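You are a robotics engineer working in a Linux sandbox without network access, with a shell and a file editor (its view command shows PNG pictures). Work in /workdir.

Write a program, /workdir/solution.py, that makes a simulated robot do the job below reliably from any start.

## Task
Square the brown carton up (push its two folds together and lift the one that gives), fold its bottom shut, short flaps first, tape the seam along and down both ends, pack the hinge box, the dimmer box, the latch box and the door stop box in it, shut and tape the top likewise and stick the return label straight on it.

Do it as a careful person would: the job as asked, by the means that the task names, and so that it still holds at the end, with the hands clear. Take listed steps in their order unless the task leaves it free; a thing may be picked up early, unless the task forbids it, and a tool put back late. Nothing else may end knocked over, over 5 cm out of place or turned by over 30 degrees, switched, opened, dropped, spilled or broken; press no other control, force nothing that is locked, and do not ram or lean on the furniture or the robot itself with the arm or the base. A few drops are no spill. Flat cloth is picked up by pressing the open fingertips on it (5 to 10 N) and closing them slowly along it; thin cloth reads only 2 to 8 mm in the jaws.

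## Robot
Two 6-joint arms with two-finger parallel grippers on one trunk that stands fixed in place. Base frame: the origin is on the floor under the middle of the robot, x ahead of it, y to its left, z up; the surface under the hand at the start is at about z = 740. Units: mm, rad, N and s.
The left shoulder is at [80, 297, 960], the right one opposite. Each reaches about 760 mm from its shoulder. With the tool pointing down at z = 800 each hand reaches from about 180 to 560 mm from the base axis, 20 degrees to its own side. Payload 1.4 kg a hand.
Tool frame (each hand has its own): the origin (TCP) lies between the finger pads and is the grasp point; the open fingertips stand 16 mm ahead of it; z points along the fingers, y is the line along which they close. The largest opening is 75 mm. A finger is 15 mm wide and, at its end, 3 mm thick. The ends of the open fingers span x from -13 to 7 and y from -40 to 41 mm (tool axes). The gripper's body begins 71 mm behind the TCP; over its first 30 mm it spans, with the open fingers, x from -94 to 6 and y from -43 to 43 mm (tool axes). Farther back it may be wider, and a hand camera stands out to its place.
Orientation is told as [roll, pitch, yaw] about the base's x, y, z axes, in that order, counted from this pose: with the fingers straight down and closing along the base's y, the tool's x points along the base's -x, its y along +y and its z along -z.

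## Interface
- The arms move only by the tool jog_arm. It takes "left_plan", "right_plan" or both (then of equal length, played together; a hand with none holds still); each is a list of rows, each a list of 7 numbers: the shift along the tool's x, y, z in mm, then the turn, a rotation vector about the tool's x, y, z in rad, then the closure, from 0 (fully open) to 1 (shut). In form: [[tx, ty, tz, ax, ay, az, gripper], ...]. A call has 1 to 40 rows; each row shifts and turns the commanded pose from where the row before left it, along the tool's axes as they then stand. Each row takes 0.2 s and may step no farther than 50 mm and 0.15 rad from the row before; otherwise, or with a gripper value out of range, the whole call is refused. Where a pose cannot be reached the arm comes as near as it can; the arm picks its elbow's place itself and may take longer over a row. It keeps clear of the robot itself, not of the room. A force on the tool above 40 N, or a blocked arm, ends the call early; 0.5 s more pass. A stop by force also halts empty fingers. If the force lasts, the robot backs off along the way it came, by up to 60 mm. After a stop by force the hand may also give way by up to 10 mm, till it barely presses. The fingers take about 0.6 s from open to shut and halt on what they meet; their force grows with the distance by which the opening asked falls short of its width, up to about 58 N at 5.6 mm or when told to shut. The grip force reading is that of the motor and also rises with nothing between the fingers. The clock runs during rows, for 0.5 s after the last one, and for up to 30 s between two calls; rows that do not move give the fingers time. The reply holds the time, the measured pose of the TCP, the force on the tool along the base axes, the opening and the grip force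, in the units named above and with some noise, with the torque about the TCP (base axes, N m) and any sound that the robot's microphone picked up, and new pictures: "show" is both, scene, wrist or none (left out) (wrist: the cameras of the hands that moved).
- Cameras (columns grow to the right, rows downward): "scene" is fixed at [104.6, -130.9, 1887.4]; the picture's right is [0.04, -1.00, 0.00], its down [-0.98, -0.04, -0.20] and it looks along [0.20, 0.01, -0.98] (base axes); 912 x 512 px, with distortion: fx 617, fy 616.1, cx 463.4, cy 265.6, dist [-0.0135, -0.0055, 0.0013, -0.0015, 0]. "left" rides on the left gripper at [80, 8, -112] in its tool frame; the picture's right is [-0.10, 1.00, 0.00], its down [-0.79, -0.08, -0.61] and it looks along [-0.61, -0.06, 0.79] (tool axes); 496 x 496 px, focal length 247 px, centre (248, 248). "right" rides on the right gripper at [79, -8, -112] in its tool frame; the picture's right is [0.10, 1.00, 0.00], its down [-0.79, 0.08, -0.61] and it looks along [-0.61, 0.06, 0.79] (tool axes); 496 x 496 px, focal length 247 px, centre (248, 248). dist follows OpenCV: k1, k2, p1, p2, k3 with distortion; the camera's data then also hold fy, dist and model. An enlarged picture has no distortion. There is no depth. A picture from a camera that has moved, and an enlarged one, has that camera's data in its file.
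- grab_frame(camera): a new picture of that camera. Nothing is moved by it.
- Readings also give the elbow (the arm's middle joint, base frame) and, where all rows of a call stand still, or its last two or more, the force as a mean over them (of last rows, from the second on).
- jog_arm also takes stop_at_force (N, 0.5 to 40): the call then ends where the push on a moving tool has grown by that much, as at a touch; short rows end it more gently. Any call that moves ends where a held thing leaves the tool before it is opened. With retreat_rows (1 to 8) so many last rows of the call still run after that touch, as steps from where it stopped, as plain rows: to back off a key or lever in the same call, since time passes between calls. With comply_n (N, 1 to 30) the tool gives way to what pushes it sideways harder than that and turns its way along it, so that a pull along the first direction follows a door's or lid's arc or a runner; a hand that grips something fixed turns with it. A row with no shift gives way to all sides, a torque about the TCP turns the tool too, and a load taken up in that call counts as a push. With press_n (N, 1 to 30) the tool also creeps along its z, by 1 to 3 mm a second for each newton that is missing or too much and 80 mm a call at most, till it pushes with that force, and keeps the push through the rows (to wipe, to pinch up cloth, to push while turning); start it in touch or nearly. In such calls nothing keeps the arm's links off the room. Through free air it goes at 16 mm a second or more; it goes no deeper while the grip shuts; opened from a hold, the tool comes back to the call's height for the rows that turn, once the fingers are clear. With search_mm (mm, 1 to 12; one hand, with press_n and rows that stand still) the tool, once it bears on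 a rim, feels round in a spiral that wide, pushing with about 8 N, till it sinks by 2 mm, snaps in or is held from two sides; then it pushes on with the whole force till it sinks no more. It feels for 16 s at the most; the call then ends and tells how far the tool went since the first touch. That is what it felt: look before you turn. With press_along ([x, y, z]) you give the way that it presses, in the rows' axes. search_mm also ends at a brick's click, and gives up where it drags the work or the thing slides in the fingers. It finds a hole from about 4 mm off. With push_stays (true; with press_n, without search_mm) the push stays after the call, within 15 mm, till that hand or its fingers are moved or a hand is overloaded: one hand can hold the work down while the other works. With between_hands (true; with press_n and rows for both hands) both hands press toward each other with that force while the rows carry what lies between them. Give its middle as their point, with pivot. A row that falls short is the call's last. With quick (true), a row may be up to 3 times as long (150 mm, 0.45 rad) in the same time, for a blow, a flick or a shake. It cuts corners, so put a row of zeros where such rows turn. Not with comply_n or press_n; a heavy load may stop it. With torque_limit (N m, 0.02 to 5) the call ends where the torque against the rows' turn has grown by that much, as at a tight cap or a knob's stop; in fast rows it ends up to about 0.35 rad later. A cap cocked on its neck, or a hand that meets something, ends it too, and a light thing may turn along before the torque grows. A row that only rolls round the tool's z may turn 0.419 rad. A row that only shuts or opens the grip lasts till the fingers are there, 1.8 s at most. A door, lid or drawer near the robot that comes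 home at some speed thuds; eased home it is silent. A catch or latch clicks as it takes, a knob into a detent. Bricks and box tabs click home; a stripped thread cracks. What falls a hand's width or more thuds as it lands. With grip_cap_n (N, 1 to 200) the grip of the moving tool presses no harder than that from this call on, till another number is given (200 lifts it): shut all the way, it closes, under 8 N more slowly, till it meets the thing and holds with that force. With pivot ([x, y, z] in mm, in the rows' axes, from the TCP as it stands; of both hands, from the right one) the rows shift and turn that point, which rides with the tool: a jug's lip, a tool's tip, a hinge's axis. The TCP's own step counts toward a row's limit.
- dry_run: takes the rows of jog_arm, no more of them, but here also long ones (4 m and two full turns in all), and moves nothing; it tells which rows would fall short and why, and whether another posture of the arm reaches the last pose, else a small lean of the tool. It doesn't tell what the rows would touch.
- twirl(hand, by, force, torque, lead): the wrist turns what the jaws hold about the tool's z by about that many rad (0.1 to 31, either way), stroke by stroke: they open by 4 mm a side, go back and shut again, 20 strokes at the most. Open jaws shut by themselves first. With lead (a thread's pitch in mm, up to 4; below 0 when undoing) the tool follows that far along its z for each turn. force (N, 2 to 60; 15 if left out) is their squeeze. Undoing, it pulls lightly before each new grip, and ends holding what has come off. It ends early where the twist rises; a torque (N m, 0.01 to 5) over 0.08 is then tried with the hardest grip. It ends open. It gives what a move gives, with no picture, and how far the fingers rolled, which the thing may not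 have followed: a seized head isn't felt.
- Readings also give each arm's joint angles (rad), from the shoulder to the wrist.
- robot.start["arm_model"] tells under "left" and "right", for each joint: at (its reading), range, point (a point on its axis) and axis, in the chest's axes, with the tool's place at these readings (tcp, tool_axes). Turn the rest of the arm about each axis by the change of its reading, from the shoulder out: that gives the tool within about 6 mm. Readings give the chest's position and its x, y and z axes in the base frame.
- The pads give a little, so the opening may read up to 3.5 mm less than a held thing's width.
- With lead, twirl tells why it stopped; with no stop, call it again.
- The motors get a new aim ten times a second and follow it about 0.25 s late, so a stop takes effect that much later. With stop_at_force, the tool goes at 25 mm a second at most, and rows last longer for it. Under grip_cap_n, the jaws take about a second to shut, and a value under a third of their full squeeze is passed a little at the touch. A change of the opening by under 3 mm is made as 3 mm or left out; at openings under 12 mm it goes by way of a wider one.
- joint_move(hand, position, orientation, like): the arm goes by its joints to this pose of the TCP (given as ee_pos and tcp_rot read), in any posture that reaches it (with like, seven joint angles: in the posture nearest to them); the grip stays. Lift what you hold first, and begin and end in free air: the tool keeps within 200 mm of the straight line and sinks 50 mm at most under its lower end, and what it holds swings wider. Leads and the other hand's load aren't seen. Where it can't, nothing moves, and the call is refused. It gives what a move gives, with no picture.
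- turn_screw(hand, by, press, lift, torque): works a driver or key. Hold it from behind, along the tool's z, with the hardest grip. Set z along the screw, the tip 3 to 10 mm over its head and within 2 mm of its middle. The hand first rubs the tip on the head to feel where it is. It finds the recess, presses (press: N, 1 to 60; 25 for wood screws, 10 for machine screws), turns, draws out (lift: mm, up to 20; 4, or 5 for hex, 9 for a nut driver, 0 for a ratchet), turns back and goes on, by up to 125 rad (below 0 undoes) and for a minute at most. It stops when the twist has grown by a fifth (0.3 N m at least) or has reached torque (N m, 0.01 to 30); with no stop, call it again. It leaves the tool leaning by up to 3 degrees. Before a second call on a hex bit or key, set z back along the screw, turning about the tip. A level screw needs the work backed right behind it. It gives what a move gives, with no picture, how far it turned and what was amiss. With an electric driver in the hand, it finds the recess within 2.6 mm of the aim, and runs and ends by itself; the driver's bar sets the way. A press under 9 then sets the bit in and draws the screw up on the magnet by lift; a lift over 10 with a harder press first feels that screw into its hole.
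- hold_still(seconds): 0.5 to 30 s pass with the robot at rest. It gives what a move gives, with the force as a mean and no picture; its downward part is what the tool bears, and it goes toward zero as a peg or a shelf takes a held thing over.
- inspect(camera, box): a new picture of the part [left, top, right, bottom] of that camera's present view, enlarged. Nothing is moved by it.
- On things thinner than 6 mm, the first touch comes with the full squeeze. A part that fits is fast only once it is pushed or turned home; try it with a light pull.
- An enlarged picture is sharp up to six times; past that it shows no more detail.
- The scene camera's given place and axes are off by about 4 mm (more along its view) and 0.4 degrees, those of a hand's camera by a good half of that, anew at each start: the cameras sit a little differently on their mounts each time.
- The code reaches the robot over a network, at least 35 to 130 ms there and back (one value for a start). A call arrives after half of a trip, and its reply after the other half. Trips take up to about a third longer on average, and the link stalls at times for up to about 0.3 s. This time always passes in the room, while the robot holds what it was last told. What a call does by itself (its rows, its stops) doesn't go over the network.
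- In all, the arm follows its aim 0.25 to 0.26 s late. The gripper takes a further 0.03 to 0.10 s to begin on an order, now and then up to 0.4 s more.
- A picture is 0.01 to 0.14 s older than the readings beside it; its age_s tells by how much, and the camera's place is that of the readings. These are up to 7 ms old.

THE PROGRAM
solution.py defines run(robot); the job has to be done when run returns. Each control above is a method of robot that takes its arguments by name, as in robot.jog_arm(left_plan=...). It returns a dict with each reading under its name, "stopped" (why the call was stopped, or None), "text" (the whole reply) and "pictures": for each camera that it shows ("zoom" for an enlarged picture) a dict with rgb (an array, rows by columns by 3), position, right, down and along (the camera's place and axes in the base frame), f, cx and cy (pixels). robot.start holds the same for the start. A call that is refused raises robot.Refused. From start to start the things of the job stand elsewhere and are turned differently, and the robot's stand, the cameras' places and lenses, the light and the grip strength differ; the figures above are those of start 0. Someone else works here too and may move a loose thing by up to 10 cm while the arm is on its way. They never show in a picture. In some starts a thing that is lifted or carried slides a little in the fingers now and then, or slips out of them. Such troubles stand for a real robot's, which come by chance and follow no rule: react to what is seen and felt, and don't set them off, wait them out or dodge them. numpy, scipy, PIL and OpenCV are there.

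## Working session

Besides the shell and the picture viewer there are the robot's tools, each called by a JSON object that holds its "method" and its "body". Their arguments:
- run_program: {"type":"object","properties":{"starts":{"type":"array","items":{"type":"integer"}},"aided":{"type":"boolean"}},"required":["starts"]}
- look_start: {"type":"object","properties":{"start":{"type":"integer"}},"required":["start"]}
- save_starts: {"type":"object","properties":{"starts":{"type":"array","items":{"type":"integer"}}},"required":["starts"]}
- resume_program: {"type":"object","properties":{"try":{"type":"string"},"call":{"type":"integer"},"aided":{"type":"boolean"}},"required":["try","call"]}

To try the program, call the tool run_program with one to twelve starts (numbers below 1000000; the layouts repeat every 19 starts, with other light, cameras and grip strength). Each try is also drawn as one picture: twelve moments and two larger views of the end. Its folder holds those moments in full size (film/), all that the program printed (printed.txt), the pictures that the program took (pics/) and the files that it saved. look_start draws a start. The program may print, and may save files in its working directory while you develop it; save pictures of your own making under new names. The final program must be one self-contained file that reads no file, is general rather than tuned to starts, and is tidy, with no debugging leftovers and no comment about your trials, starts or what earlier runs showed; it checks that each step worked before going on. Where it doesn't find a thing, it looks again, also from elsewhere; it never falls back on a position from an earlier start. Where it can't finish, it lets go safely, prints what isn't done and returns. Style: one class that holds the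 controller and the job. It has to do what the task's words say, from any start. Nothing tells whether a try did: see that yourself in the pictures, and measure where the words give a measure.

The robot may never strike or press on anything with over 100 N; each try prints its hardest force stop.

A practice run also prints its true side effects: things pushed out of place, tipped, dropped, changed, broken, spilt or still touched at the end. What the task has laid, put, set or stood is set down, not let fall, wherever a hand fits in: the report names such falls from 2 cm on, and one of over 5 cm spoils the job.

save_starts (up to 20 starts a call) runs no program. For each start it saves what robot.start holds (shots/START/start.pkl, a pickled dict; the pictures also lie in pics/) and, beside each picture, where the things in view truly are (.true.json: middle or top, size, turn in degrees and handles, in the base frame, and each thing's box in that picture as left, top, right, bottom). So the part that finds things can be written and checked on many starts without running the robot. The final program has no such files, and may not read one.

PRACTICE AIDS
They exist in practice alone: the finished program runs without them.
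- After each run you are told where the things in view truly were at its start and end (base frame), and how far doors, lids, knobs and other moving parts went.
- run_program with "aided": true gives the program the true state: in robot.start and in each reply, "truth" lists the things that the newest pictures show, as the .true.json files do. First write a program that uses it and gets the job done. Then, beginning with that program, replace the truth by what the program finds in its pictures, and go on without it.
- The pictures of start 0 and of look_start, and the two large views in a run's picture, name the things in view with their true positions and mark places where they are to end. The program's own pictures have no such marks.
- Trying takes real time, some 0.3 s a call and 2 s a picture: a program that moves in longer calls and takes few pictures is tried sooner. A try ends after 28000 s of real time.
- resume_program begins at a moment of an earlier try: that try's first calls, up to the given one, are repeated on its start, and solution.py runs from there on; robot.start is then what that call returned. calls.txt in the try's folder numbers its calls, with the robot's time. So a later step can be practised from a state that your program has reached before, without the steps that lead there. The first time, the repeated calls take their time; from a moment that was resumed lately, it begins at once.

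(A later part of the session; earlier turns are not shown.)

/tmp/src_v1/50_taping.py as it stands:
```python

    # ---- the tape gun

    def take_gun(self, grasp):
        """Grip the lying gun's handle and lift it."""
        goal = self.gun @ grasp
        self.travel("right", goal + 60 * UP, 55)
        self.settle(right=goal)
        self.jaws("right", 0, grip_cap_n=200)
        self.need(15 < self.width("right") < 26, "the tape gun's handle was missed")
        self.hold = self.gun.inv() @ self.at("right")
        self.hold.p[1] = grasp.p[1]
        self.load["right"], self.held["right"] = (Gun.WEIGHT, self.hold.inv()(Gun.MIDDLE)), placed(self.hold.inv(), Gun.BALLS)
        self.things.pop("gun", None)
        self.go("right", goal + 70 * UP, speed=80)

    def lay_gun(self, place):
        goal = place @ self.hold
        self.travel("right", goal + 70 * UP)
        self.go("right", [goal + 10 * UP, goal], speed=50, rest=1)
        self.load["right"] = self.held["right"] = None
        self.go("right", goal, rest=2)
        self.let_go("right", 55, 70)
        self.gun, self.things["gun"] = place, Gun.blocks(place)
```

View /workdir/runs/082_start16/n214.png

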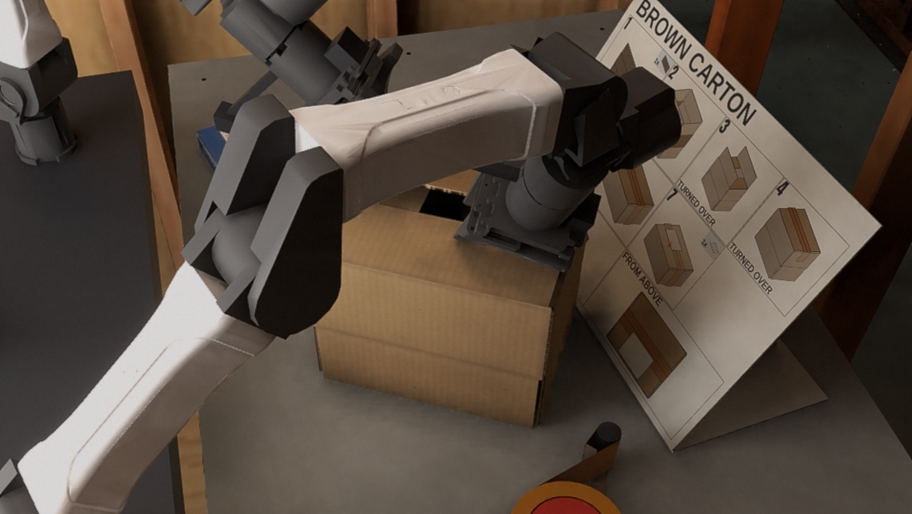

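```bash
cd /workdir && cat src/10_motion.py && for s in 9 15 17 2 3 8; do echo == $s; grep -E "^#[0-9]+ (far (60|70|80|90)|TROUBLE|pin)" runs/082_start$s/printed.txt | head -14; done
```

```text
class Job:
    """The controller of the two arms and the packing job."""

    def __init__(self, robot):
        self.robot = robot
        self.last = robot.start
        self.offset = {h: np.zeros(6) for h in HANDS}
        self.lens_error = {c: Pose() for c in HANDS + ("scene",)}
        self.scene = View("scene", robot.start["pictures"]["scene"])
        self.lens = {h: View(h, robot.start["pictures"][h]) for h in HANDS}
        self.mount = {h: self.read(h).inv() @ self.lens[h].told for h in HANDS}
        self.sent = {h: self.read(h) for h in HANDS}
        self.goal = dict(self.sent)
        self.load = {h: None for h in HANDS}
        self.grip = {h: 0.0 for h in HANDS}
        self.held = {h: None for h in HANDS}
        self.carried = {h: None for h in HANDS}
        self.hold = {}
        self.extra = {h: np.zeros(3) for h in HANDS}
        self.point = {h: vec(0, 0, 16) for h in HANDS}
        self.things, self.spots, self.shape, self.grey, self.homes = {}, {}, {}, {}, {}
        self.carton, self.guesses, self.seen_at = None, [], None

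    def call(self, control, **arguments):
        try:
            return getattr(self.robot, control)(**arguments)
        except self.robot.Refused as refusal:
            raise Failed("the robot refused a call (%s)" % refusal)

    # ---- poses: "read" is what the motors tell, all others are corrected by the joint offsets

    def read(self, hand):
        return Pose(self.last[hand + "_ee_pos"], Rotation.from_euler("xyz", self.last[hand + "_tcp_rot"]).as_matrix() @ DOWN)

    def corrected(self, hand, pose):
        return forward(hand, inverse(hand, pose)[0] + self.offset[hand])

    def at(self, hand):
        return self.corrected(hand, self.read(hand))

    def aim(self, hand):
        return self.goal[hand]

    def give(self, hand, pose):
        """How far the soft joints yield to the pose's push and to the weight in the hand."""
        push = pose.push
        if self.load[hand] is not None:
            weight, middle = self.load[hand]
            push = pose.pushing((0, 0, weight), pose(middle)).push
        return jacobian(hand, inverse(hand, pose)[0]).T @ push / STIFFNESS if push.any() else np.zeros(6)

    def spring(self, hand, point):
        """The arm's stiffness (N/mm, a matrix) at a point that rides with the tool."""
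        pose = self.aim(hand).ahead(0)
        J = vec([pose.pushing(f, point).push for f in np.eye(3)]) @ jacobian(hand, inverse(hand, pose)[0])
        return np.linalg.inv(1000 * (J / STIFFNESS) @ J.T + 0.3 * np.eye(3))

    def room(self, hand, pose):
        """Least distance to a joint limit (degrees) or to the end of the reach (mm)."""
        q, room = inverse(hand, pose)
        q = q - self.offset[hand]
        return min(room + 3 * (room > 3), np.degrees(np.minimum(q - LIMITS[:, 0], LIMITS[:, 1] - q)).min())

    def force(self, hand):
        return vec(self.last[hand + "_force"])

    def width(self, hand):
        return float(self.last[hand + "_grip_width"])

    # ---- motion

    def row(self, hand, pose, closure):
        """The row that leads from the pose last sent to this one."""
        self.goal[hand], self.grip[hand] = pose, closure
        q = inverse(hand, pose)[0] - self.offset[hand] + self.give(hand, pose)
        step = self.sent[hand].inv() @ forward(hand, np.clip(q, LIMITS[:, 0] + 0.005, LIMITS[:, 1] - 0.005))
        shift, turn = step.p, log(step.R)
        scale = 1 / max(1.0, norm(shift) / 49.5, norm(turn) / 0.149)
        self.sent[hand] = self.sent[hand] @ Pose(shift * scale, rot(turn * scale))
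        return [round(float(v), 6) for v in np.r_[shift * scale, turn * scale, closure]]

    def play(self, plans, **options):
        """Play lists of (pose, closure), one a row. Returns False if the motion was stopped or fell short."""
        count, first = max(len(plan) for plan in plans.values()), 0
        while first < count:
            rows, passed = {hand: [] for hand in plans}, {hand: [] for hand in plans}
            for (hand, plan), i in product(plans.items(), range(first, min(count, first + 40))):
                rows[hand].append(self.row(hand, *plan[min(i, len(plan) - 1)]))
                passed[hand].append((self.sent[hand], self.goal[hand]))
            self.last = self.call("jog_arm", **{hand + "_plan": rows[hand] for hand in plans}, **options)
            short = dict(re.findall(r"(left|right) hand out of reach[^:]*: row (\d+)", self.last["text"]))
            if not self.last["stopped"] and not short:
                first += 40
                continue
            stopped = self.last["stopped"] or ""
            pressing = {h: self.goal[h] for h in HANDS if h not in plans and self.goal[h].push.any()}
            for hand in HANDS:
                if stopped or hand in short:
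                    self.sent[hand], self.goal[hand] = self.read(hand), self.at(hand)
                elif hand in plans:
                    self.sent[hand], self.goal[hand] = passed[hand][int(short[OTHER[hand]]) - 1]
            self.need(not stopped or "held thing left" in stopped, "a hand met too much resistance")
            if stopped and pressing:
                self.move(**pressing)
            slip = re.search(r"row (\d+).*held thing left", stopped)
            if not slip or any(self.held[hand] is not None for hand in plans):
                return False
            first += max(1, int(slip[1]))  # card that yields between the fingers is no lost load
        return True

    def move(self, left=None, right=None, speed=150.0, spin=35.0, grip=None, rest=0, joints=False, **options):
        """Move through poses on straight lines (or by the joints), at mm/s and degrees/s."""
        ways = {h: w if isinstance(w, list) else [w] for h, w in (("left", left), ("right", right)) if w is not None}
        now = {h: self.aim(h) for h in ways}
        closure = {h: self.grip[h] if grip is None else grip.get(h, self.grip[h]) if isinstance(grip, dict) else grip for h in ways}
        plans = {h: [] for h in ways}
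        for i in range(max(len(w) for w in ways.values())):
            goal = {h: w[min(i, len(w) - 1)] for h, w in ways.items()}
            seconds = 0.0
            for h in ways:
                probe = [self.between(h, now[h], goal[h], t, joints) for t in np.linspace(0, 1, 7 if joints else 2)]
                seconds = max(seconds, norm(goal[h].push[:3] - now[h].push[:3]) / 10)
                for a, b in zip(probe, probe[1:]):
                    part = max(norm(b.p - a.p) / speed, np.degrees(norm(log(a.R.T @ b.R))) / spin)
                    seconds = max(seconds, part * (len(probe) - 1))
            count = max(1, int(np.ceil(seconds / 0.2 - 0.05)))
            for h in ways:
                plans[h] += [(self.between(h, now[h], goal[h], k / count, joints), closure[h]) for k in range(1, count + 1)]
            now = goal
        return self.play({h: plan + plan[-1:] * rest for h, plan in plans.items()}, **options)

    @staticmethod
    def between(hand, a, b, t, joints):
        if not joints:
            return a.toward(b, t)
        pose = forward(hand, (1 - t) * inverse(hand, a)[0] + t * inverse(hand, b)[0])
        return Pose(pose.p, pose.R, a.push + t * (b.push - a.push))

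    def go(self, hand, way, **options):
        return self.move(**{hand: way}, **options)

    def jaws(self, hand, opening, rest=3, **options):
        """Set the opening in mm."""
        return self.go(hand, self.aim(hand), grip=float(np.clip(1 - opening / 75, 0, 1)), rest=rest, **options)

    def settle(self, within=0.8, tries=3, **goals):
        """Move to poses in free air, and take out what the joints' friction leaves over."""
        sent = dict(goals)
        self.move(**sent, speed=60, rest=1)
        for _ in range(tries):
            misses = {h: goals[h].p - self.at(h).p for h in goals}
            if max(norm(m) for m in misses.values()) < within:
                break
            sent = {h: sent[h] + 0.8 * np.clip(misses[h], -8, 8) for h in goals}
            self.move(**sent, speed=60, rest=1)
        return {h: sent[h].p - goals[h].p for h in goals}

    def firm(self, cap=7.0, free=None, **options):
        """One short move in contact. What it falls short by adds to the push of the next, which makes the arms stiff.
        Along a hand's free direction the push stays as given."""
        goals = {h: options.pop(h) for h in HANDS if h in options}
        pushed = {h: g.pushing(self.extra[h], g(self.point[h])) for h, g in goals.items()}
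        done = self.move(**pushed, **{"speed": 60, **options})
        for hand, goal in goals.items():
            point = goal(self.point[hand])
            keep = np.eye(3) - (np.outer(free[hand], free[hand]) if free and hand in free else 0)
            more = keep @ self.spring(hand, point) @ keep @ (point - self.at(hand)(self.point[hand]))
            extra = self.extra[hand] + 0.6 * more
            self.extra[hand] = extra * min(1.0, cap / (norm(extra) + 1e-6))
        return done

    def resting(self, hand):
        """The hand's goal, shifted sideways to where its fingertips have come to rest."""
        aim = self.aim(hand).ahead(0)
        return aim + (self.at(hand)(0, 0, 16) - aim(0, 0, 16)) * (1, 1, 0)

    def ease(self, *hands):
        for hand in hands or HANDS:
            self.extra[hand] = np.zeros(3)

    @staticmethod
    def need(condition, trouble):
        if not condition:
            raise Failed(trouble)

    def on_track(self, *hands, within=18.0):
        for hand in hands:
            point = self.point[hand]
            self.need(norm(self.at(hand)(point) - self.aim(hand)(point)) < within, "the %s hand was held back" % hand)
== 9
== 15
== 17
== 2
== 3
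== 8
```

```bash
cd /workdir && cat dev/notes.sh; for s in 9 15 17 2 3 8; do echo == $s; dev/notes.sh 082_start$s 150 300 | grep -E "far (60|70|80|90)|TROUBLE|pin" | head -8 | cut -c1-200; done
```

```text
#!/bin/bash
# notes.sh run from to
awk -v a=$2 -v b=$3 '{n=substr($1,2)+0; if(n>=a&&n<=b) print}' /workdir/runs/$1*/notes.txt | sed -E 's/  +/ /g; s/ P\(0,0,0\)//g'
== 9
#209 far 60 |l e(0,3,0) P(-1,-2,-6) w36 |r e(0,0,2) P(1,1,-13) w35
#210 far 70 |l e(1,5,1) P(0,-2,-7) w42 |r e(0,0,1) P(1,1,-13) w35
#211 far 80 |l e(4,8,11) P(0,-2,-7) w46 |r e(0,-1,1) P(0,0,-13) w34
#212 far 90 |l e(25,0,20) P(2,-3,-10) w46 |r e(-2,-2,1) P(0,0,-13) w34
#212 TROUBLE the left hand was held back |l e(25,0,20) P(2,-3,-10) w46 |r e(-2,-2,1) P(0,0,-13) w34 Bbf=70 fbf=90 lbf=90 lw=87 rbf=90 (417,-66,876) -32.0
#234 far 60 |l e(1,2,0) P(-1,0,-3) w36 |r e(0,-1,2) P(1,1,-13) w35
#235 far 70 |l e(3,5,4) P(-1,1,-4) w41 |r e(0,0,2) P(1,1,-13) w35
#236 far 80 |l e(3,6,2) P(-1,0,-4) w46 |r e(0,-1,2) P(0,1,-13) w35
== 15
#213 far 60 |l e(0,2,0) P(0,-1,-6) w36 |r e(0,0,-4) P(1,1,-13) w35
#214 far 70 |l e(1,3,1) P(0,-1,-6) w41 |r e(0,0,-4) P(1,1,-13) w35
#215 far 80 |l e(4,7,10) P(0,-1,-7) w46 |r e(1,-2,-5) P(0,0,-13) w35
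#216 far 90 |l e(20,10,15) P(2,-2,-9) w46 |r e(-1,-3,-5) P(0,0,-13) w34
#216 TROUBLE the left hand was held back |l e(20,10,15) P(2,-2,-9) w46 |r e(-1,-3,-5) P(0,0,-13) w34 Bbf=69 fbf=90 ftf=4 lbf=90 lw=87 rbf=90 (439,-89,876) -32.0
#238 far 60 |l e(1,5,1) P(1,0,-4) w37 |r e(-1,0,-4) P(1,1,-13) w35
#239 far 70 |l e(2,8,2) P(2,0,-5) w41 |r e(-1,0,-4) P(1,1,-13) w35
#240 far 80 |l e(13,12,7) P(2,0,-5) w46 |r e(-1,-1,-4) P(1,1,-13) w35
== 17
#213 far 60 |l e(0,4,-1) P(-1,-2,-6) w36 |r e(0,-1,-1) P(1,2,-13) w35
#214 far 70 |l e(2,5,1) P(0,-2,-6) w42 |r e(0,-2,-2) P(1,1,-13) w35
#215 far 80 |l e(7,8,11) P(0,-2,-6) w46 |r e(0,-2,-2) P(0,1,-13) w35
#216 far 90 |l e(22,1,20) P(1,-3,-9) w46 |r e(-2,-4,-2) P(0,1,-13) w34
#216 TROUBLE the left hand was held back |l e(22,1,20) P(1,-3,-9) w46 |r e(-2,-4,-2) P(0,1,-13) w34 Bbf=69 fbf=90 lbf=90 lw=89 rbf=90 (400,-101,876) -33.0
#238 far 60 |l e(2,5,1) P(-1,0,-3) w36 |r e(0,-1,-1) P(1,2,-13) w35
#239 far 70 |l e(3,6,3) P(-1,0,-3) w42 |r e(0,-2,-2) P(0,1,-13) w35
#240 far 80 |l e(6,5,8) P(-1,0,-4) w46 |r e(0,-2,-2) P(0,1,-13) w35
== 2
#178 TROUBLE the right hand was held back |l e(4,3,-2) P(0,1,-5) w3 |r e(5,9,26) P(1,0,-11) w38 Bbf=-7 ftf=-2 lbf=76 lw=87 rbf=85 (381,-15,876) -69.0
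#233 far 60 |l e(-1,4,1) P(1,-2,-7) w36 |r e(0,0,1) P(1,1,-13) w35
#234 far 70 |l e(-1,4,-2) P(1,-2,-7) w41 |r e(0,0,1) P(0,1,-13) w35
#235 far 80 |l e(5,6,8) P(2,-2,-7) w47 |r e(0,-1,1) P(0,0,-13) w34
#236 far 90 |l e(18,6,16) P(2,-2,-9) w46 |r e(0,-3,0) P(0,0,-13) w34
#236 TROUBLE the left hand was held back |l e(18,6,16) P(2,-2,-9) w46 |r e(0,-3,0) P(0,0,-13) w34 Bbf=71 fbf=90 lbf=90 lw=89 rbf=90 (435,4,876) -26.0
#256 TROUBLE a flap was missed |l e(-3,2,2) w0 |r e(-1,-2,0) w75 Bbf=38 fbf=53 lbf=88 lw=88 rbf=87 (442,3,876) -21.0
== 3
#245 far 60 |l e(0,4,0) P(0,-2,-6) w36 |r e(0,0,0) P(1,1,-13) w35
#246 far 70 |l e(1,5,2) P(0,-2,-6) w41 |r e(0,0,-1) P(0,1,-13) w35
#247 far 80 |l e(8,7,11) P(1,-2,-7) w46 |r e(0,-1,-1) P(0,0,-13) w34
#248 far 90 |l e(22,5,18) P(1,-3,-9) w47 |r e(-1,-2,-1) P(0,0,-13) w34
#248 TROUBLE the left hand was held back |l e(22,5,18) P(1,-3,-9) w47 |r e(-1,-2,-1) P(0,0,-13) w34 Bbf=67 fbf=90 lbf=90 lw=88 rbf=90 (412,-96,876) -33.0
#270 far 60 |l e(2,4,1) P(0,0,-4) w36 |r e(1,0,0) P(1,1,-13) w35
#271 far 70 |l e(3,5,2) P(0,0,-4) w41 |r e(1,-2,0) P(0,1,-13) w35
#272 far 80 |l e(6,7,6) P(0,1,-4) w46 |r e(0,-1,0) P(0,1,-13) w35
== 8
#241 far 60 |l e(1,4,-2) P(-1,-2,-5) w36 |r e(-1,-2,-3) P(1,1,-13) w35
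#242 far 70 |l e(1,5,0) P(-1,-2,-5) w42 |r e(-1,-2,-3) P(1,1,-13) w35
#243 far 80 |l e(0,3,-3) P(-1,-2,-5) w46 |r e(-1,-3,-3) P(1,1,-13) w35
#244 far 90 |l e(1,3,0) P(-1,-1,-5) w46 |r e(-1,-2,-3) P(1,1,-13) w35
#245 far 90 |l e(1,3,0) P(-1,-2,-5) w46 |r e(-2,0,-3) P(1,1,-13) w35
#247 pin |l e(-1,6,-3) P(0,0,-18) w46 |r e(2,0,-1) w36 Bbf=89 fbf=90 ftf=2 lbf=90 lw=88 rbf=90 (415,-87,876) -30.0
```

```bash
cd /workdir && sed -n '/def press_shut/,/carton.upper\[:2\] = 90/p' dev/banked_079.py; cat src/00_geometry.py | sed -n 1,184p
```

```text
    def press_shut(self):
        """Press the long flaps down, the far one first. The left hand stays on both."""
        carton, around, far, near = self.carton, self.blocks("carton", *self.packed()), self.on_far, self.on_near
        begin = np.minimum(carton.upper, 50)
        lean, = self.choose("left", lambda lean: [far(lean, 42, 42), far(lean, 90, -10)], product((42, 36, 30, 24)), around, 20, enough=6,
                            what="the far flap")
        hold = self.aim("right") if self.grip["right"] == 1 else None
        styles = sorted(self.NEAR_STYLES, key=lambda o: near(*o, -o[0]).off(hold, 100)) if hold else self.NEAR_STYLES
        option = self.choose("right", lambda *o: [near(*o, a, 36) for a in (begin[3], 35, 90)], styles, around, 40,
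                             self.balls("left", far(lean, 90, -10, 36), 36), enough=2, least=-8, what="the near flap")
        beside = near(*option, begin[3], 0 if hold else 22) + 6 * UP
        if not hold:
            self.travel_both(left=(far(lean, begin[2], 36, 30) + 50 * UP, 30), right=(near(25, *option[1:], begin[3], 22) + 40 * UP, 36))
        for angle in (42, 46, 52, 60, 70, 80, 90, 91, 92):
            if angle >= begin[2] if hold else angle > max(50, begin[2]):
                opening = np.interp(angle, (42, 46, 60, 91, 92), (0, 20, 36, 36, 0))
                goal = far(lean, min(angle, 91), np.interp(angle, (46, 90), (42, -10)), opening, 8, (0.85 if hold else 0.4) * (90 - angle))
                helper = {"right": hold.pushing(-goal.push[:3] * (0.7, 0.7, 0) - 4 * UP)} if hold else {}
                self.firm(left=goal, **helper, grip={"left": 1 - opening / 75}, free={"right": UP})
                self.need(self.at("left").p[2] < goal.p[2] + 18, "the far flap jammed")
                carton.upper[2] = min(angle, 90)
        self.ease()
        hold = far(lean, 90, -10)
        self.move(left=hold.pushing(-20 * UP, hold(0, 0, 16)), right=beside, grip={"right": 1 - 36 / 75}, rest=1)
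        hold = self.resting("left")
        for angle in (0, 8, 16, 26, 38, 50, 64, 78, 90, 90):
            if angle >= begin[3]:
                goal = near(*option, angle, 36, min(8, 3 + angle / 6), 0.55 * (90 - angle))
                self.firm(right=goal, left=hold.pushing(-goal.push[:3] * (0.6, 0.6, 0) - 20 * UP, hold(0, 0, 16)),
                          free={"left": UP, "right": carton.flap(3, 1, angle).R[:, 2]})
                self.on_track("right", within=22)
                carton.upper[3] = angle
        self.ease()
        self.go("left", far(lean, 90, -10, 0, 8))
        self.go("left", far(lean, 90, -10, 44, 8), grip=1 - 44 / 75, speed=50, rest=1)
        self.move(left=far(lean, 90, 0, 44).pushing(-18 * UP, carton.pose(0, 94, 52)))
        self.go("right", [self.aim("right").ahead(0), self.raised("right", 50)], speed=80)
        carton.upper[:2] = 90
import re
from itertools import product

import cv2
import numpy as np
from scipy import sparse
from scipy.optimize import least_squares
from scipy.spatial.distance import cdist
from scipy.spatial.transform import Rotation

HANDS = ("left", "right")
SIDE = {"left": 1, "right": -1}
OTHER = {"left": "right", "right": "left"}
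DOWN = np.diag([-1.0, 1.0, -1.0])
UP = np.array([0.0, 0.0, 1.0])
LIMITS = np.array([[-2.58309, 3.01942], [-1.53589, 2.05949], [0.03491, 3.05433],
                   [-1.53589, 1.53589], [0.03491, 3.10669], [-2.05949, 2.05949]])
STIFFNESS = np.array([80.0, 80.0, 80.0, 10.5, 10.5, 10.0])  # N m / rad
TABLE = 740.0
FORK = 40.0  # the right hand's opening astride the carton's fold
SHOULDER = np.array([60.0, 300.0, TABLE])  # where the left arm's first axis meets the table's plane


def vec(*v):
    return np.array(v[0] if len(v) == 1 else v, float)


def unit(v):
    v = np.asarray(v, float)
    return v / np.linalg.norm(v, axis=-1, keepdims=True)


def norm(v):
    return np.linalg.norm(v, axis=-1)


def rot(v):
    """Rotation matrix of a rotation vector."""
    return cv2.Rodrigues(np.asarray(v, float))[0]


def log(R):
    return Rotation.from_matrix(R).as_rotvec()


def rx(deg):
    return rot([np.radians(deg), 0, 0])


def ry(deg):
    return rot([0, np.radians(deg), 0])


def rz(deg):
    return rot([0, 0, np.radians(deg)])


def sin(deg):
    return np.sin(np.radians(deg))


def cos(deg):
    return np.cos(np.radians(deg))


def heading(v):
    return np.degrees(np.arctan2(v[1], v[0]))


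def wrap(deg, period=360.0):
    return (deg + period / 2) % period - period / 2


def ramp(value, low, high):
    return np.clip((value - low) / (high - low), 0, 1)


def axes(z, x=None, y=None):
    """Tool axes with z as given and x (or y) as near as can be to the one given."""
    z = unit(z)
    if x is None:
        x = np.cross(y, z)
    x = unit(vec(x) - z * np.dot(x, z))
    return np.column_stack([x, np.cross(z, x), z])


def pointing(bearing, dip, roll=0.0):
    """Tool axes with the fingers toward a bearing, dipped below the level and rolled (0: camera underneath)."""
    return rz(bearing) @ ry(dip - 90) @ DOWN @ rz(roll)


class Pose:
    """A rigid placement: origin p and axes R. As a hand's goal it may hold a push (force, and torque about p)."""

    def __init__(self, p=(0, 0, 0), R=np.eye(3), push=np.zeros(6)):
        self.p, self.R, self.push = vec(p), vec(R), push

    def __call__(self, *points):
        return vec(*points) @ self.R.T + self.p

    def __matmul__(self, other):
        return Pose(self(other.p), self.R @ other.R)

    def __add__(self, shift):
        return Pose(self.p + vec(shift), self.R, self.push)

    def __sub__(self, shift):
        return self + -vec(shift)

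    def inv(self):
        return Pose(-self.R.T @ self.p, self.R.T)

    def ahead(self, mm):
        return Pose(self(0, 0, mm), self.R)

    def pushing(self, force, point=None):
        lever = np.zeros(3) if point is None else (vec(point) - self.p) / 1000
        return Pose(self.p, self.R, self.push + np.r_[force, np.cross(lever, force)])

    def toward(self, other, t):
        return Pose(self.p + t * (other.p - self.p), self.R @ rot(t * log(self.R.T @ other.R)),
                    self.push + t * (other.push - self.push))

    def yaw(self):
        return heading(self.R[:, 0])

    def off(self, other, length):
        """How far a thing of some half length lies from another placement."""
        return max(norm(self(x, 0, 0) - other(x, 0, 0)) for x in (-length, length))


def tip_at(point, R):
    """The tool's pose with its fingertips at a point."""
    return Pose(point, R).ahead(-16)


def forward(hand, q):
    """The tool's pose at these joint angles."""
    s = SIDE[hand]
    fore = q[1] + q[2] - np.pi / 2
    pitch = fore + q[3]
    r = 20 + 264 * np.sin(q[1]) + 245 * np.cos(fore) + 60 * np.sin(fore) + 74 * np.cos(pitch)
    z = 264 * np.cos(q[1]) - 245 * np.sin(fore) + 60 * np.cos(fore) - 74 * np.sin(pitch)
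    base = rot([0, 0, -s * q[0]])
    R = base @ rot([0, pitch - np.pi / 2, 0]) @ rot([s * (q[4] - np.pi / 2), 0, 0]) @ DOWN @ rot([0, 0, -s * q[5]])
    return Pose(vec(60, 300 * s, 960) + base @ vec(r, 0, z) + R @ vec(44, 0, 166.25), R)


def inverse(hand, pose):
    """Joint angles for a tool pose, and the least room to a limit in degrees (below 0: out of reach)."""
    s = SIDE[hand]
    d = pose(-44, 0, -166.25) - vec(60, 300 * s, 960)
    azimuth = np.arctan2(d[1], d[0])
    local = rot([0, 0, -azimuth]) @ pose.R
    pitch = np.arctan2(-local[2, 2], local[0, 2])
    pitch += 2 * np.pi * (pitch < -2.0)
    lean = np.arcsin(np.clip(local[1, 2], -1, 1))
    u, v = np.hypot(d[0], d[1]) - 20 - 74 * np.cos(pitch), d[2] + 74 * np.sin(pitch)
    upper, fore, span = 264.0, np.hypot(245, 60), np.hypot(u, v)
    bend = np.arccos(np.clip((span ** 2 - upper ** 2 - fore ** 2) / (2 * upper * fore), -1, 1))
    shoulder = np.arctan2(u, v) - np.arctan2(fore * np.sin(bend), upper + fore * np.cos(bend))
    elbow = bend + np.arctan2(60, 245)
    rest = (rot([0, pitch - np.pi / 2, 0]) @ rot([lean, 0, 0]) @ DOWN).T @ local
    q = vec(-s * azimuth, shoulder, elbow, pitch - shoulder - elbow + np.pi / 2, np.pi / 2 + s * lean,
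            -s * np.arctan2(rest[1, 0], rest[0, 0]))
    room = np.degrees(np.minimum(q - LIMITS[:, 0], LIMITS[:, 1] - q)).min()
    return q, min(room, upper + fore - span)


def jacobian(hand, q):
    """Tool speed (m) and spin for each joint's speed."""
    a = forward(hand, q)
    columns = []
    for step in np.eye(6) * 1e-5:
        b = forward(hand, q + step)
        spin = b.R @ a.R.T
        columns.append(np.r_[(b.p - a.p) / 1000, spin[2, 1], spin[0, 2], spin[1, 0]] / 1e-5)
    return np.column_stack(columns)


class Failed(Exception):
    """A step of the job could not be done."""
```

```bash
cd /workdir && cat src/80_job.py src/50_taping.py
```

```text
    # ---- the job

    def get_ready(self):
        self.find_all(self.survey())
        self.plan_spots()
        self.make_room()

    def make_room(self):
        """Move boxes out of the carton's way."""
        def in_the_way():
            return [name for name in self.loose() if distance(self.things[name][0].balls(), self.zone) < 12]

        self.repeat(lambda: self.shift_box(in_the_way()[0]), lambda: not in_the_way(), "making room", ["left"], 10)

    def open_carton(self):
        self.repeat(lambda: self.break_open() if self.carton.square < 12 else self.bend_over(), lambda: self.see_carton().square > 68,
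                    "squaring the carton up", tries=6)

    def set_upright(self, spot, height):
        self.repeat(lambda: self.stand_up(spot, height), lambda: self.see_carton().height, "standing the carton up")

    def bottom_up(self):
        self.rest = self.gun_rest()
        self.move_gun(self.rest, Gun.FOREHAND)
        self.set_upright(Pose(self.fold_spot.p, self.carton.spot.R), Carton.ON_FLAPS)

    def close(self):
        self.repeat(self.seal, self.taped, "shutting and taping", tries=4)

    def turn_over(self):
        self.repeat(lambda: self.topple(self.pack_spots[0] @ Pose((35, 0, 0))), lambda: not self.see_carton().height, "laying the carton over")
        self.set_upright(self.pack_spots[0], Carton.ON_BOTTOM)

    def pack(self):
        self.repeat(self.pack_next, lambda: not self.loose(), "packing", ["left"], 20)
        self.repeat(lambda: self.turn_carton(self.pack_spots[0]), lambda: self.carton.spot.off(self.pack_spots[0], 100) < 45,
                    "turning the carton back", ["left"])

    def label(self):
        """Turn the carton so that the right hand can lay the label along the seam, and stick it on."""
        here, around = self.carton.spot, self.blocks("table", "trunk", "carton", *BOXES)
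        spot, _ = self.best(self.spots_round(450, -25, 100, range(-45, 61, 15), range(-20, 81, 20)),
                            lambda spot, _: min(self.standing_room(here.toward(spot, t), around) for t in (0.3, 0.6, 1)), 16)
        self.repeat(lambda: self.swivel(spot), lambda: self.see_carton().spot.yaw() > 90, "turning the carton")
        self.repeat(self.stick_label, self.labelled, "sticking the label on", tries=3)

    def put_gun_back(self):
        self.move_gun(self.homes["gun"], Gun.FOREHAND)
        self.watch("right", self.carton.pose.p)

    def stages(self):
        return [("finding the things", self.get_ready), ("squaring the carton up", self.open_carton), ("standing it bottom up", self.bottom_up),
                ("shutting and taping the bottom", self.close), ("turning it over", self.turn_over), ("packing the boxes", self.pack),
                ("shutting and taping the top", self.close), ("putting the tape gun back", self.put_gun_back),
                ("sticking the label on", self.label)]

    def run(self):
        """Do the job. If a stage can't be done, let go, put the gun back and tell what is left."""
        stages = self.stages()
        for n, (_, stage) in enumerate(stages):
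            try:
                stage()
            except Failed as trouble:
                print("Stopped: %s. Not done: %s." % (trouble, "; ".join(what for what, _ in stages[n:])))
                return self.leave_off()
        print("The carton is packed, taped and labelled.")

    def leave_off(self):
        try:
            self.back_off(*HANDS)
            if self.homes:
                self.put_gun_back()
        except Failed as trouble:
            print("While clearing up, %s." % trouble)

    # ---- the tape gun

    def move_gun(self, spot, grasp):
        def step():
            if self.carried["right"] or self.take("right", "gun", grasp):
                self.set_down("right", spot)
                self.find("gun")

        self.repeat(step, lambda: self.spots["gun"].off(spot, 120) < 28 and not self.carried["right"], "moving the tape gun", ["right"])

    def gun_rest(self):
        """A place where the gun lies turned so that the hand can grip it both ways round."""
        blocks = self.blocks("table", "gun") + self.zone[3:]

        def rating(spot, beat):
            place = spot @ Gun.LYING
            worst = min(self.on_table(spot.p) - 30, self.on_table(place.p), *[distance(placed(place + up * UP, Gun.BALLS), blocks) - 6 for up in (0, 45)])
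            way = [spot @ grasp + up * UP for grasp in (Gun.BACKHAND, Gun.FOREHAND) for up in (0, 75)] if worst > beat else []
            return min(worst, self.rate("right", way, blocks, 55, beat=beat))

        places = [spot_at(x, y, yaw) for x, y, yaw in
                  sorted(product(range(220, 640, 20), range(-620, -150, 20), range(-110, 131, 10)), key=lambda o: np.hypot(o[0] - 350, o[1] + 300))]
        place, room = self.best(places, rating, 14)
        self.note("rest", place.p, place.yaw(), room)
        self.need(room > 0, "there is no room to turn the tape gun")
        return place

    def plan_stroke(self, carton, hold, blocks):
        """The gun's tilt down the last wall, the left hand's pose that steadies the carton meanwhile, and their rating."""
        hold = Gun.LYING.inv() @ hold
        kept, self.held["right"] = self.held["right"], placed(hold.inv(), Gun.BALLS)
        found = []
        for tilt in (46, 58, 70):
            way = [carton @ Pose((0, y, z), Gun.upright(t)) @ hold for y, z, t in ((-150, 10, 5), (-135, 70, 5), (142, 70, tilt), (142, 12, tilt))]
            other = np.vstack([self.balls("right", pose, 20) for pose in way[2:]])
            poses = (tip_at(carton(66, y, Carton.HALF[2] + 3), pointing(bearing, dip, roll))
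                     for dip, roll, y, bearing in product((48, 36, 26), (0, -45, -90), (20, 70, -30), (-85, -100, -70)))
            steady, rating = self.best(poses, lambda p, beat: self.rate("left", [p], blocks, 0, other, beat=beat), 15)
            found.append((tilt, steady, min(rating, self.rate("right", way, blocks, 20))))
            if found[-1][2] >= 15:
                break
        self.held["right"] = kept
        return max(found, key=lambda plan: plan[2])

    def tape(self):
        """Draw the gun up the right end, along the seam and down the left end, while the left hand holds the carton."""
        carton = self.carton.pose
        holder = [self.resting("left"), 18.0]
        last_tilt, steady, _ = self.plan_stroke(carton, self.hold["right"], self.blocks("carton"))
        wall, top = Carton.HALF[1] + Gun.ROLLER - 4, Carton.HALF[2] + Gun.ROLLER

        def gun(y, z, tilt):
            return carton @ Pose((0, y, z), Gun.upright(tilt)) @ Gun.LYING.inv() @ self.hold["right"]

        def roll(y, z, tilt, ahead=0.0, up=0.0, free=None):
            force, self.point["right"] = carton.R @ vec(0, ahead, up), self.hold["right"].inv()(Gun.LYING.p)
            hold = holder[0].pushing(-holder[1] * UP - force * (0.5, 0.5, 0), holder[0](0, 0, 16))
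            self.need(self.firm(right=gun(y, z, tilt).pushing(force, carton(0, y, z)), left=hold, cap=6,
                                free={"left": UP, **({"right": carton.R[:, free]} if free else {})}), "the tape gun was stopped")
            reached = carton.inv()(self.at("right")(self.point["right"]))
            self.note("roll", y, z, reached)
            self.need(norm(reached - (0, max(y, reached[1]), z)) < 34, "the tape gun was held back")
            return reached

        self.travel("right", gun(-wall - 24, 20, 5))
        self.find_held("right")
        self.find_carton()
        carton = self.carton.pose
        for gap, force in ((18, 0), (9, 0), (5, 0), (1, 2), (0, 5), (0, 7)):
            roll(-wall - gap, 6, 5, force, 0, force and 1)
        for z, force in ((15, 6), (24, 6), (33, 6), (39, 6), (42, 5), (43, 1.5), (54, 0.5), (66, 0)):
            roll(-wall, z, 5, force, 1, force and 1)
        any(roll(3 - wall, top + 6, 5, 0, 1)[2] > top + 2 for _ in range(4))
        roll(13 - wall, top + 5, 10)
        for n in range(8):  # the roller may stick at the edge and then jump ahead
            passed = roll(-113, top + 2, 15, 0.4 * n)[1]
            if passed > -117:
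                break
        for y, force in ((-113, 3), (-112, 7), (-98, 7), (-80, 7), (-60, 7), (-40, 7), (-20, 7), (0, 7)):
            passed = roll(np.clip(passed - 15, y, 0), top, 15, 0.1 * force, -force, 2)[1]
        self.ease("left")
        self.go("left", [holder[0], holder[0] + 35 * UP], speed=60)
        self.travel("left", steady + 30 * UP, 0)
        self.go("left", [steady, steady.pushing(-16 * UP, steady(0, 0, 16))], speed=60)
        holder[:] = self.resting("left"), 16.0
        for y in (0, 20, 40, 60, 80, 97, 108, 113):
            roll(y, top, np.interp(y, (0, 97), (20, last_tilt)), 0.7, -7, 2)
        roll(114, top + 2, last_tilt)
        for y, z in ((wall + 3, top + 3), (wall + 9, top - 8), (wall + 8, 42), (wall + 5, 40)):
            roll(y, z, last_tilt)
        for z, force in ((40, 2), (40, 6), (32, 6), (24, 6), (15, 6), (8, 6)):
            roll(wall, z, last_tilt, -force, -0.1 * force, 1)
        roll(wall + 6, 8, 30, -3, 0, 1)  # the blade comes onto the tape
        roll(wall + 20, 25, 40)
        self.ease()
        self.move(left=[steady, steady + 35 * UP], right=gun(wall + 20, 90, 40), speed=80)
        self.point["right"] = vec(0, 0, 16)

    def taped(self):
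        """Whether the flaps lie shut, with tape all along the seam and down both ends."""
        if self.see_carton().upper.min() < 85:
            return False
        carton, (_, wall, top) = self.carton.pose, Carton.HALF
        strips = [(UP, [(0, y, top) for y in range(-110, 111, 20)])] + [
            (carton.R[:, 1] * end, [(0, end * wall, z) for z in (42, 34, 26, 20)]) for end in (1, -1)]
        for hand, (facing, strip) in zip(HANDS, strips[1:]):
            self.watch(hand, carton(strip[0]), facing=facing)
        views, bare = self.screened(self.views_of(carton.p, 200)), 0
        for facing, strip in strips:
            points, contrasts = carton(vec(strip)[:, None] + np.outer((-48, 48, -8, 8), (1, 0, 0))), [np.full(len(strip), np.nan)]
            for view in views:
                pixels, seen = view.sees(points)
                shades = np.log(view.sample(pixels, cv2.blur(view.rgb, (3, 3))) + 8.0)
                shades[~seen | (unit(view.pose.p - points) @ facing < 0.15)] = np.nan
                contrasts.append(np.fmax(*np.fmin.reduce(norm(shades[:, 2:, None] - shades[:, None, :2]), 2).T))
            self.note("tint", np.fmax.reduce(contrasts) * 100)
            bare += np.sum(np.fmax.reduce(contrasts) < 0.12)
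        return bare < 2

    def seal(self):
        """Shut the upper flaps and tape them."""
        try:
            if self.carton.upper[2:].max() < 25:
                self.fold_in()
            self.press_shut()
            self.repeat(lambda: self.take("right", "gun", Gun.BACKHAND), lambda: self.carried["right"], "taking the tape gun", ["right"])
            self.tape()
        except Failed:
            self.carton, self.guesses = self.carton.sprung(), [self.carton] * int(self.carton.upper.min() > 85)
            raise
        self.guesses = [self.carton.sprung()]
        self.move_gun(self.rest, Gun.BACKHAND)
```

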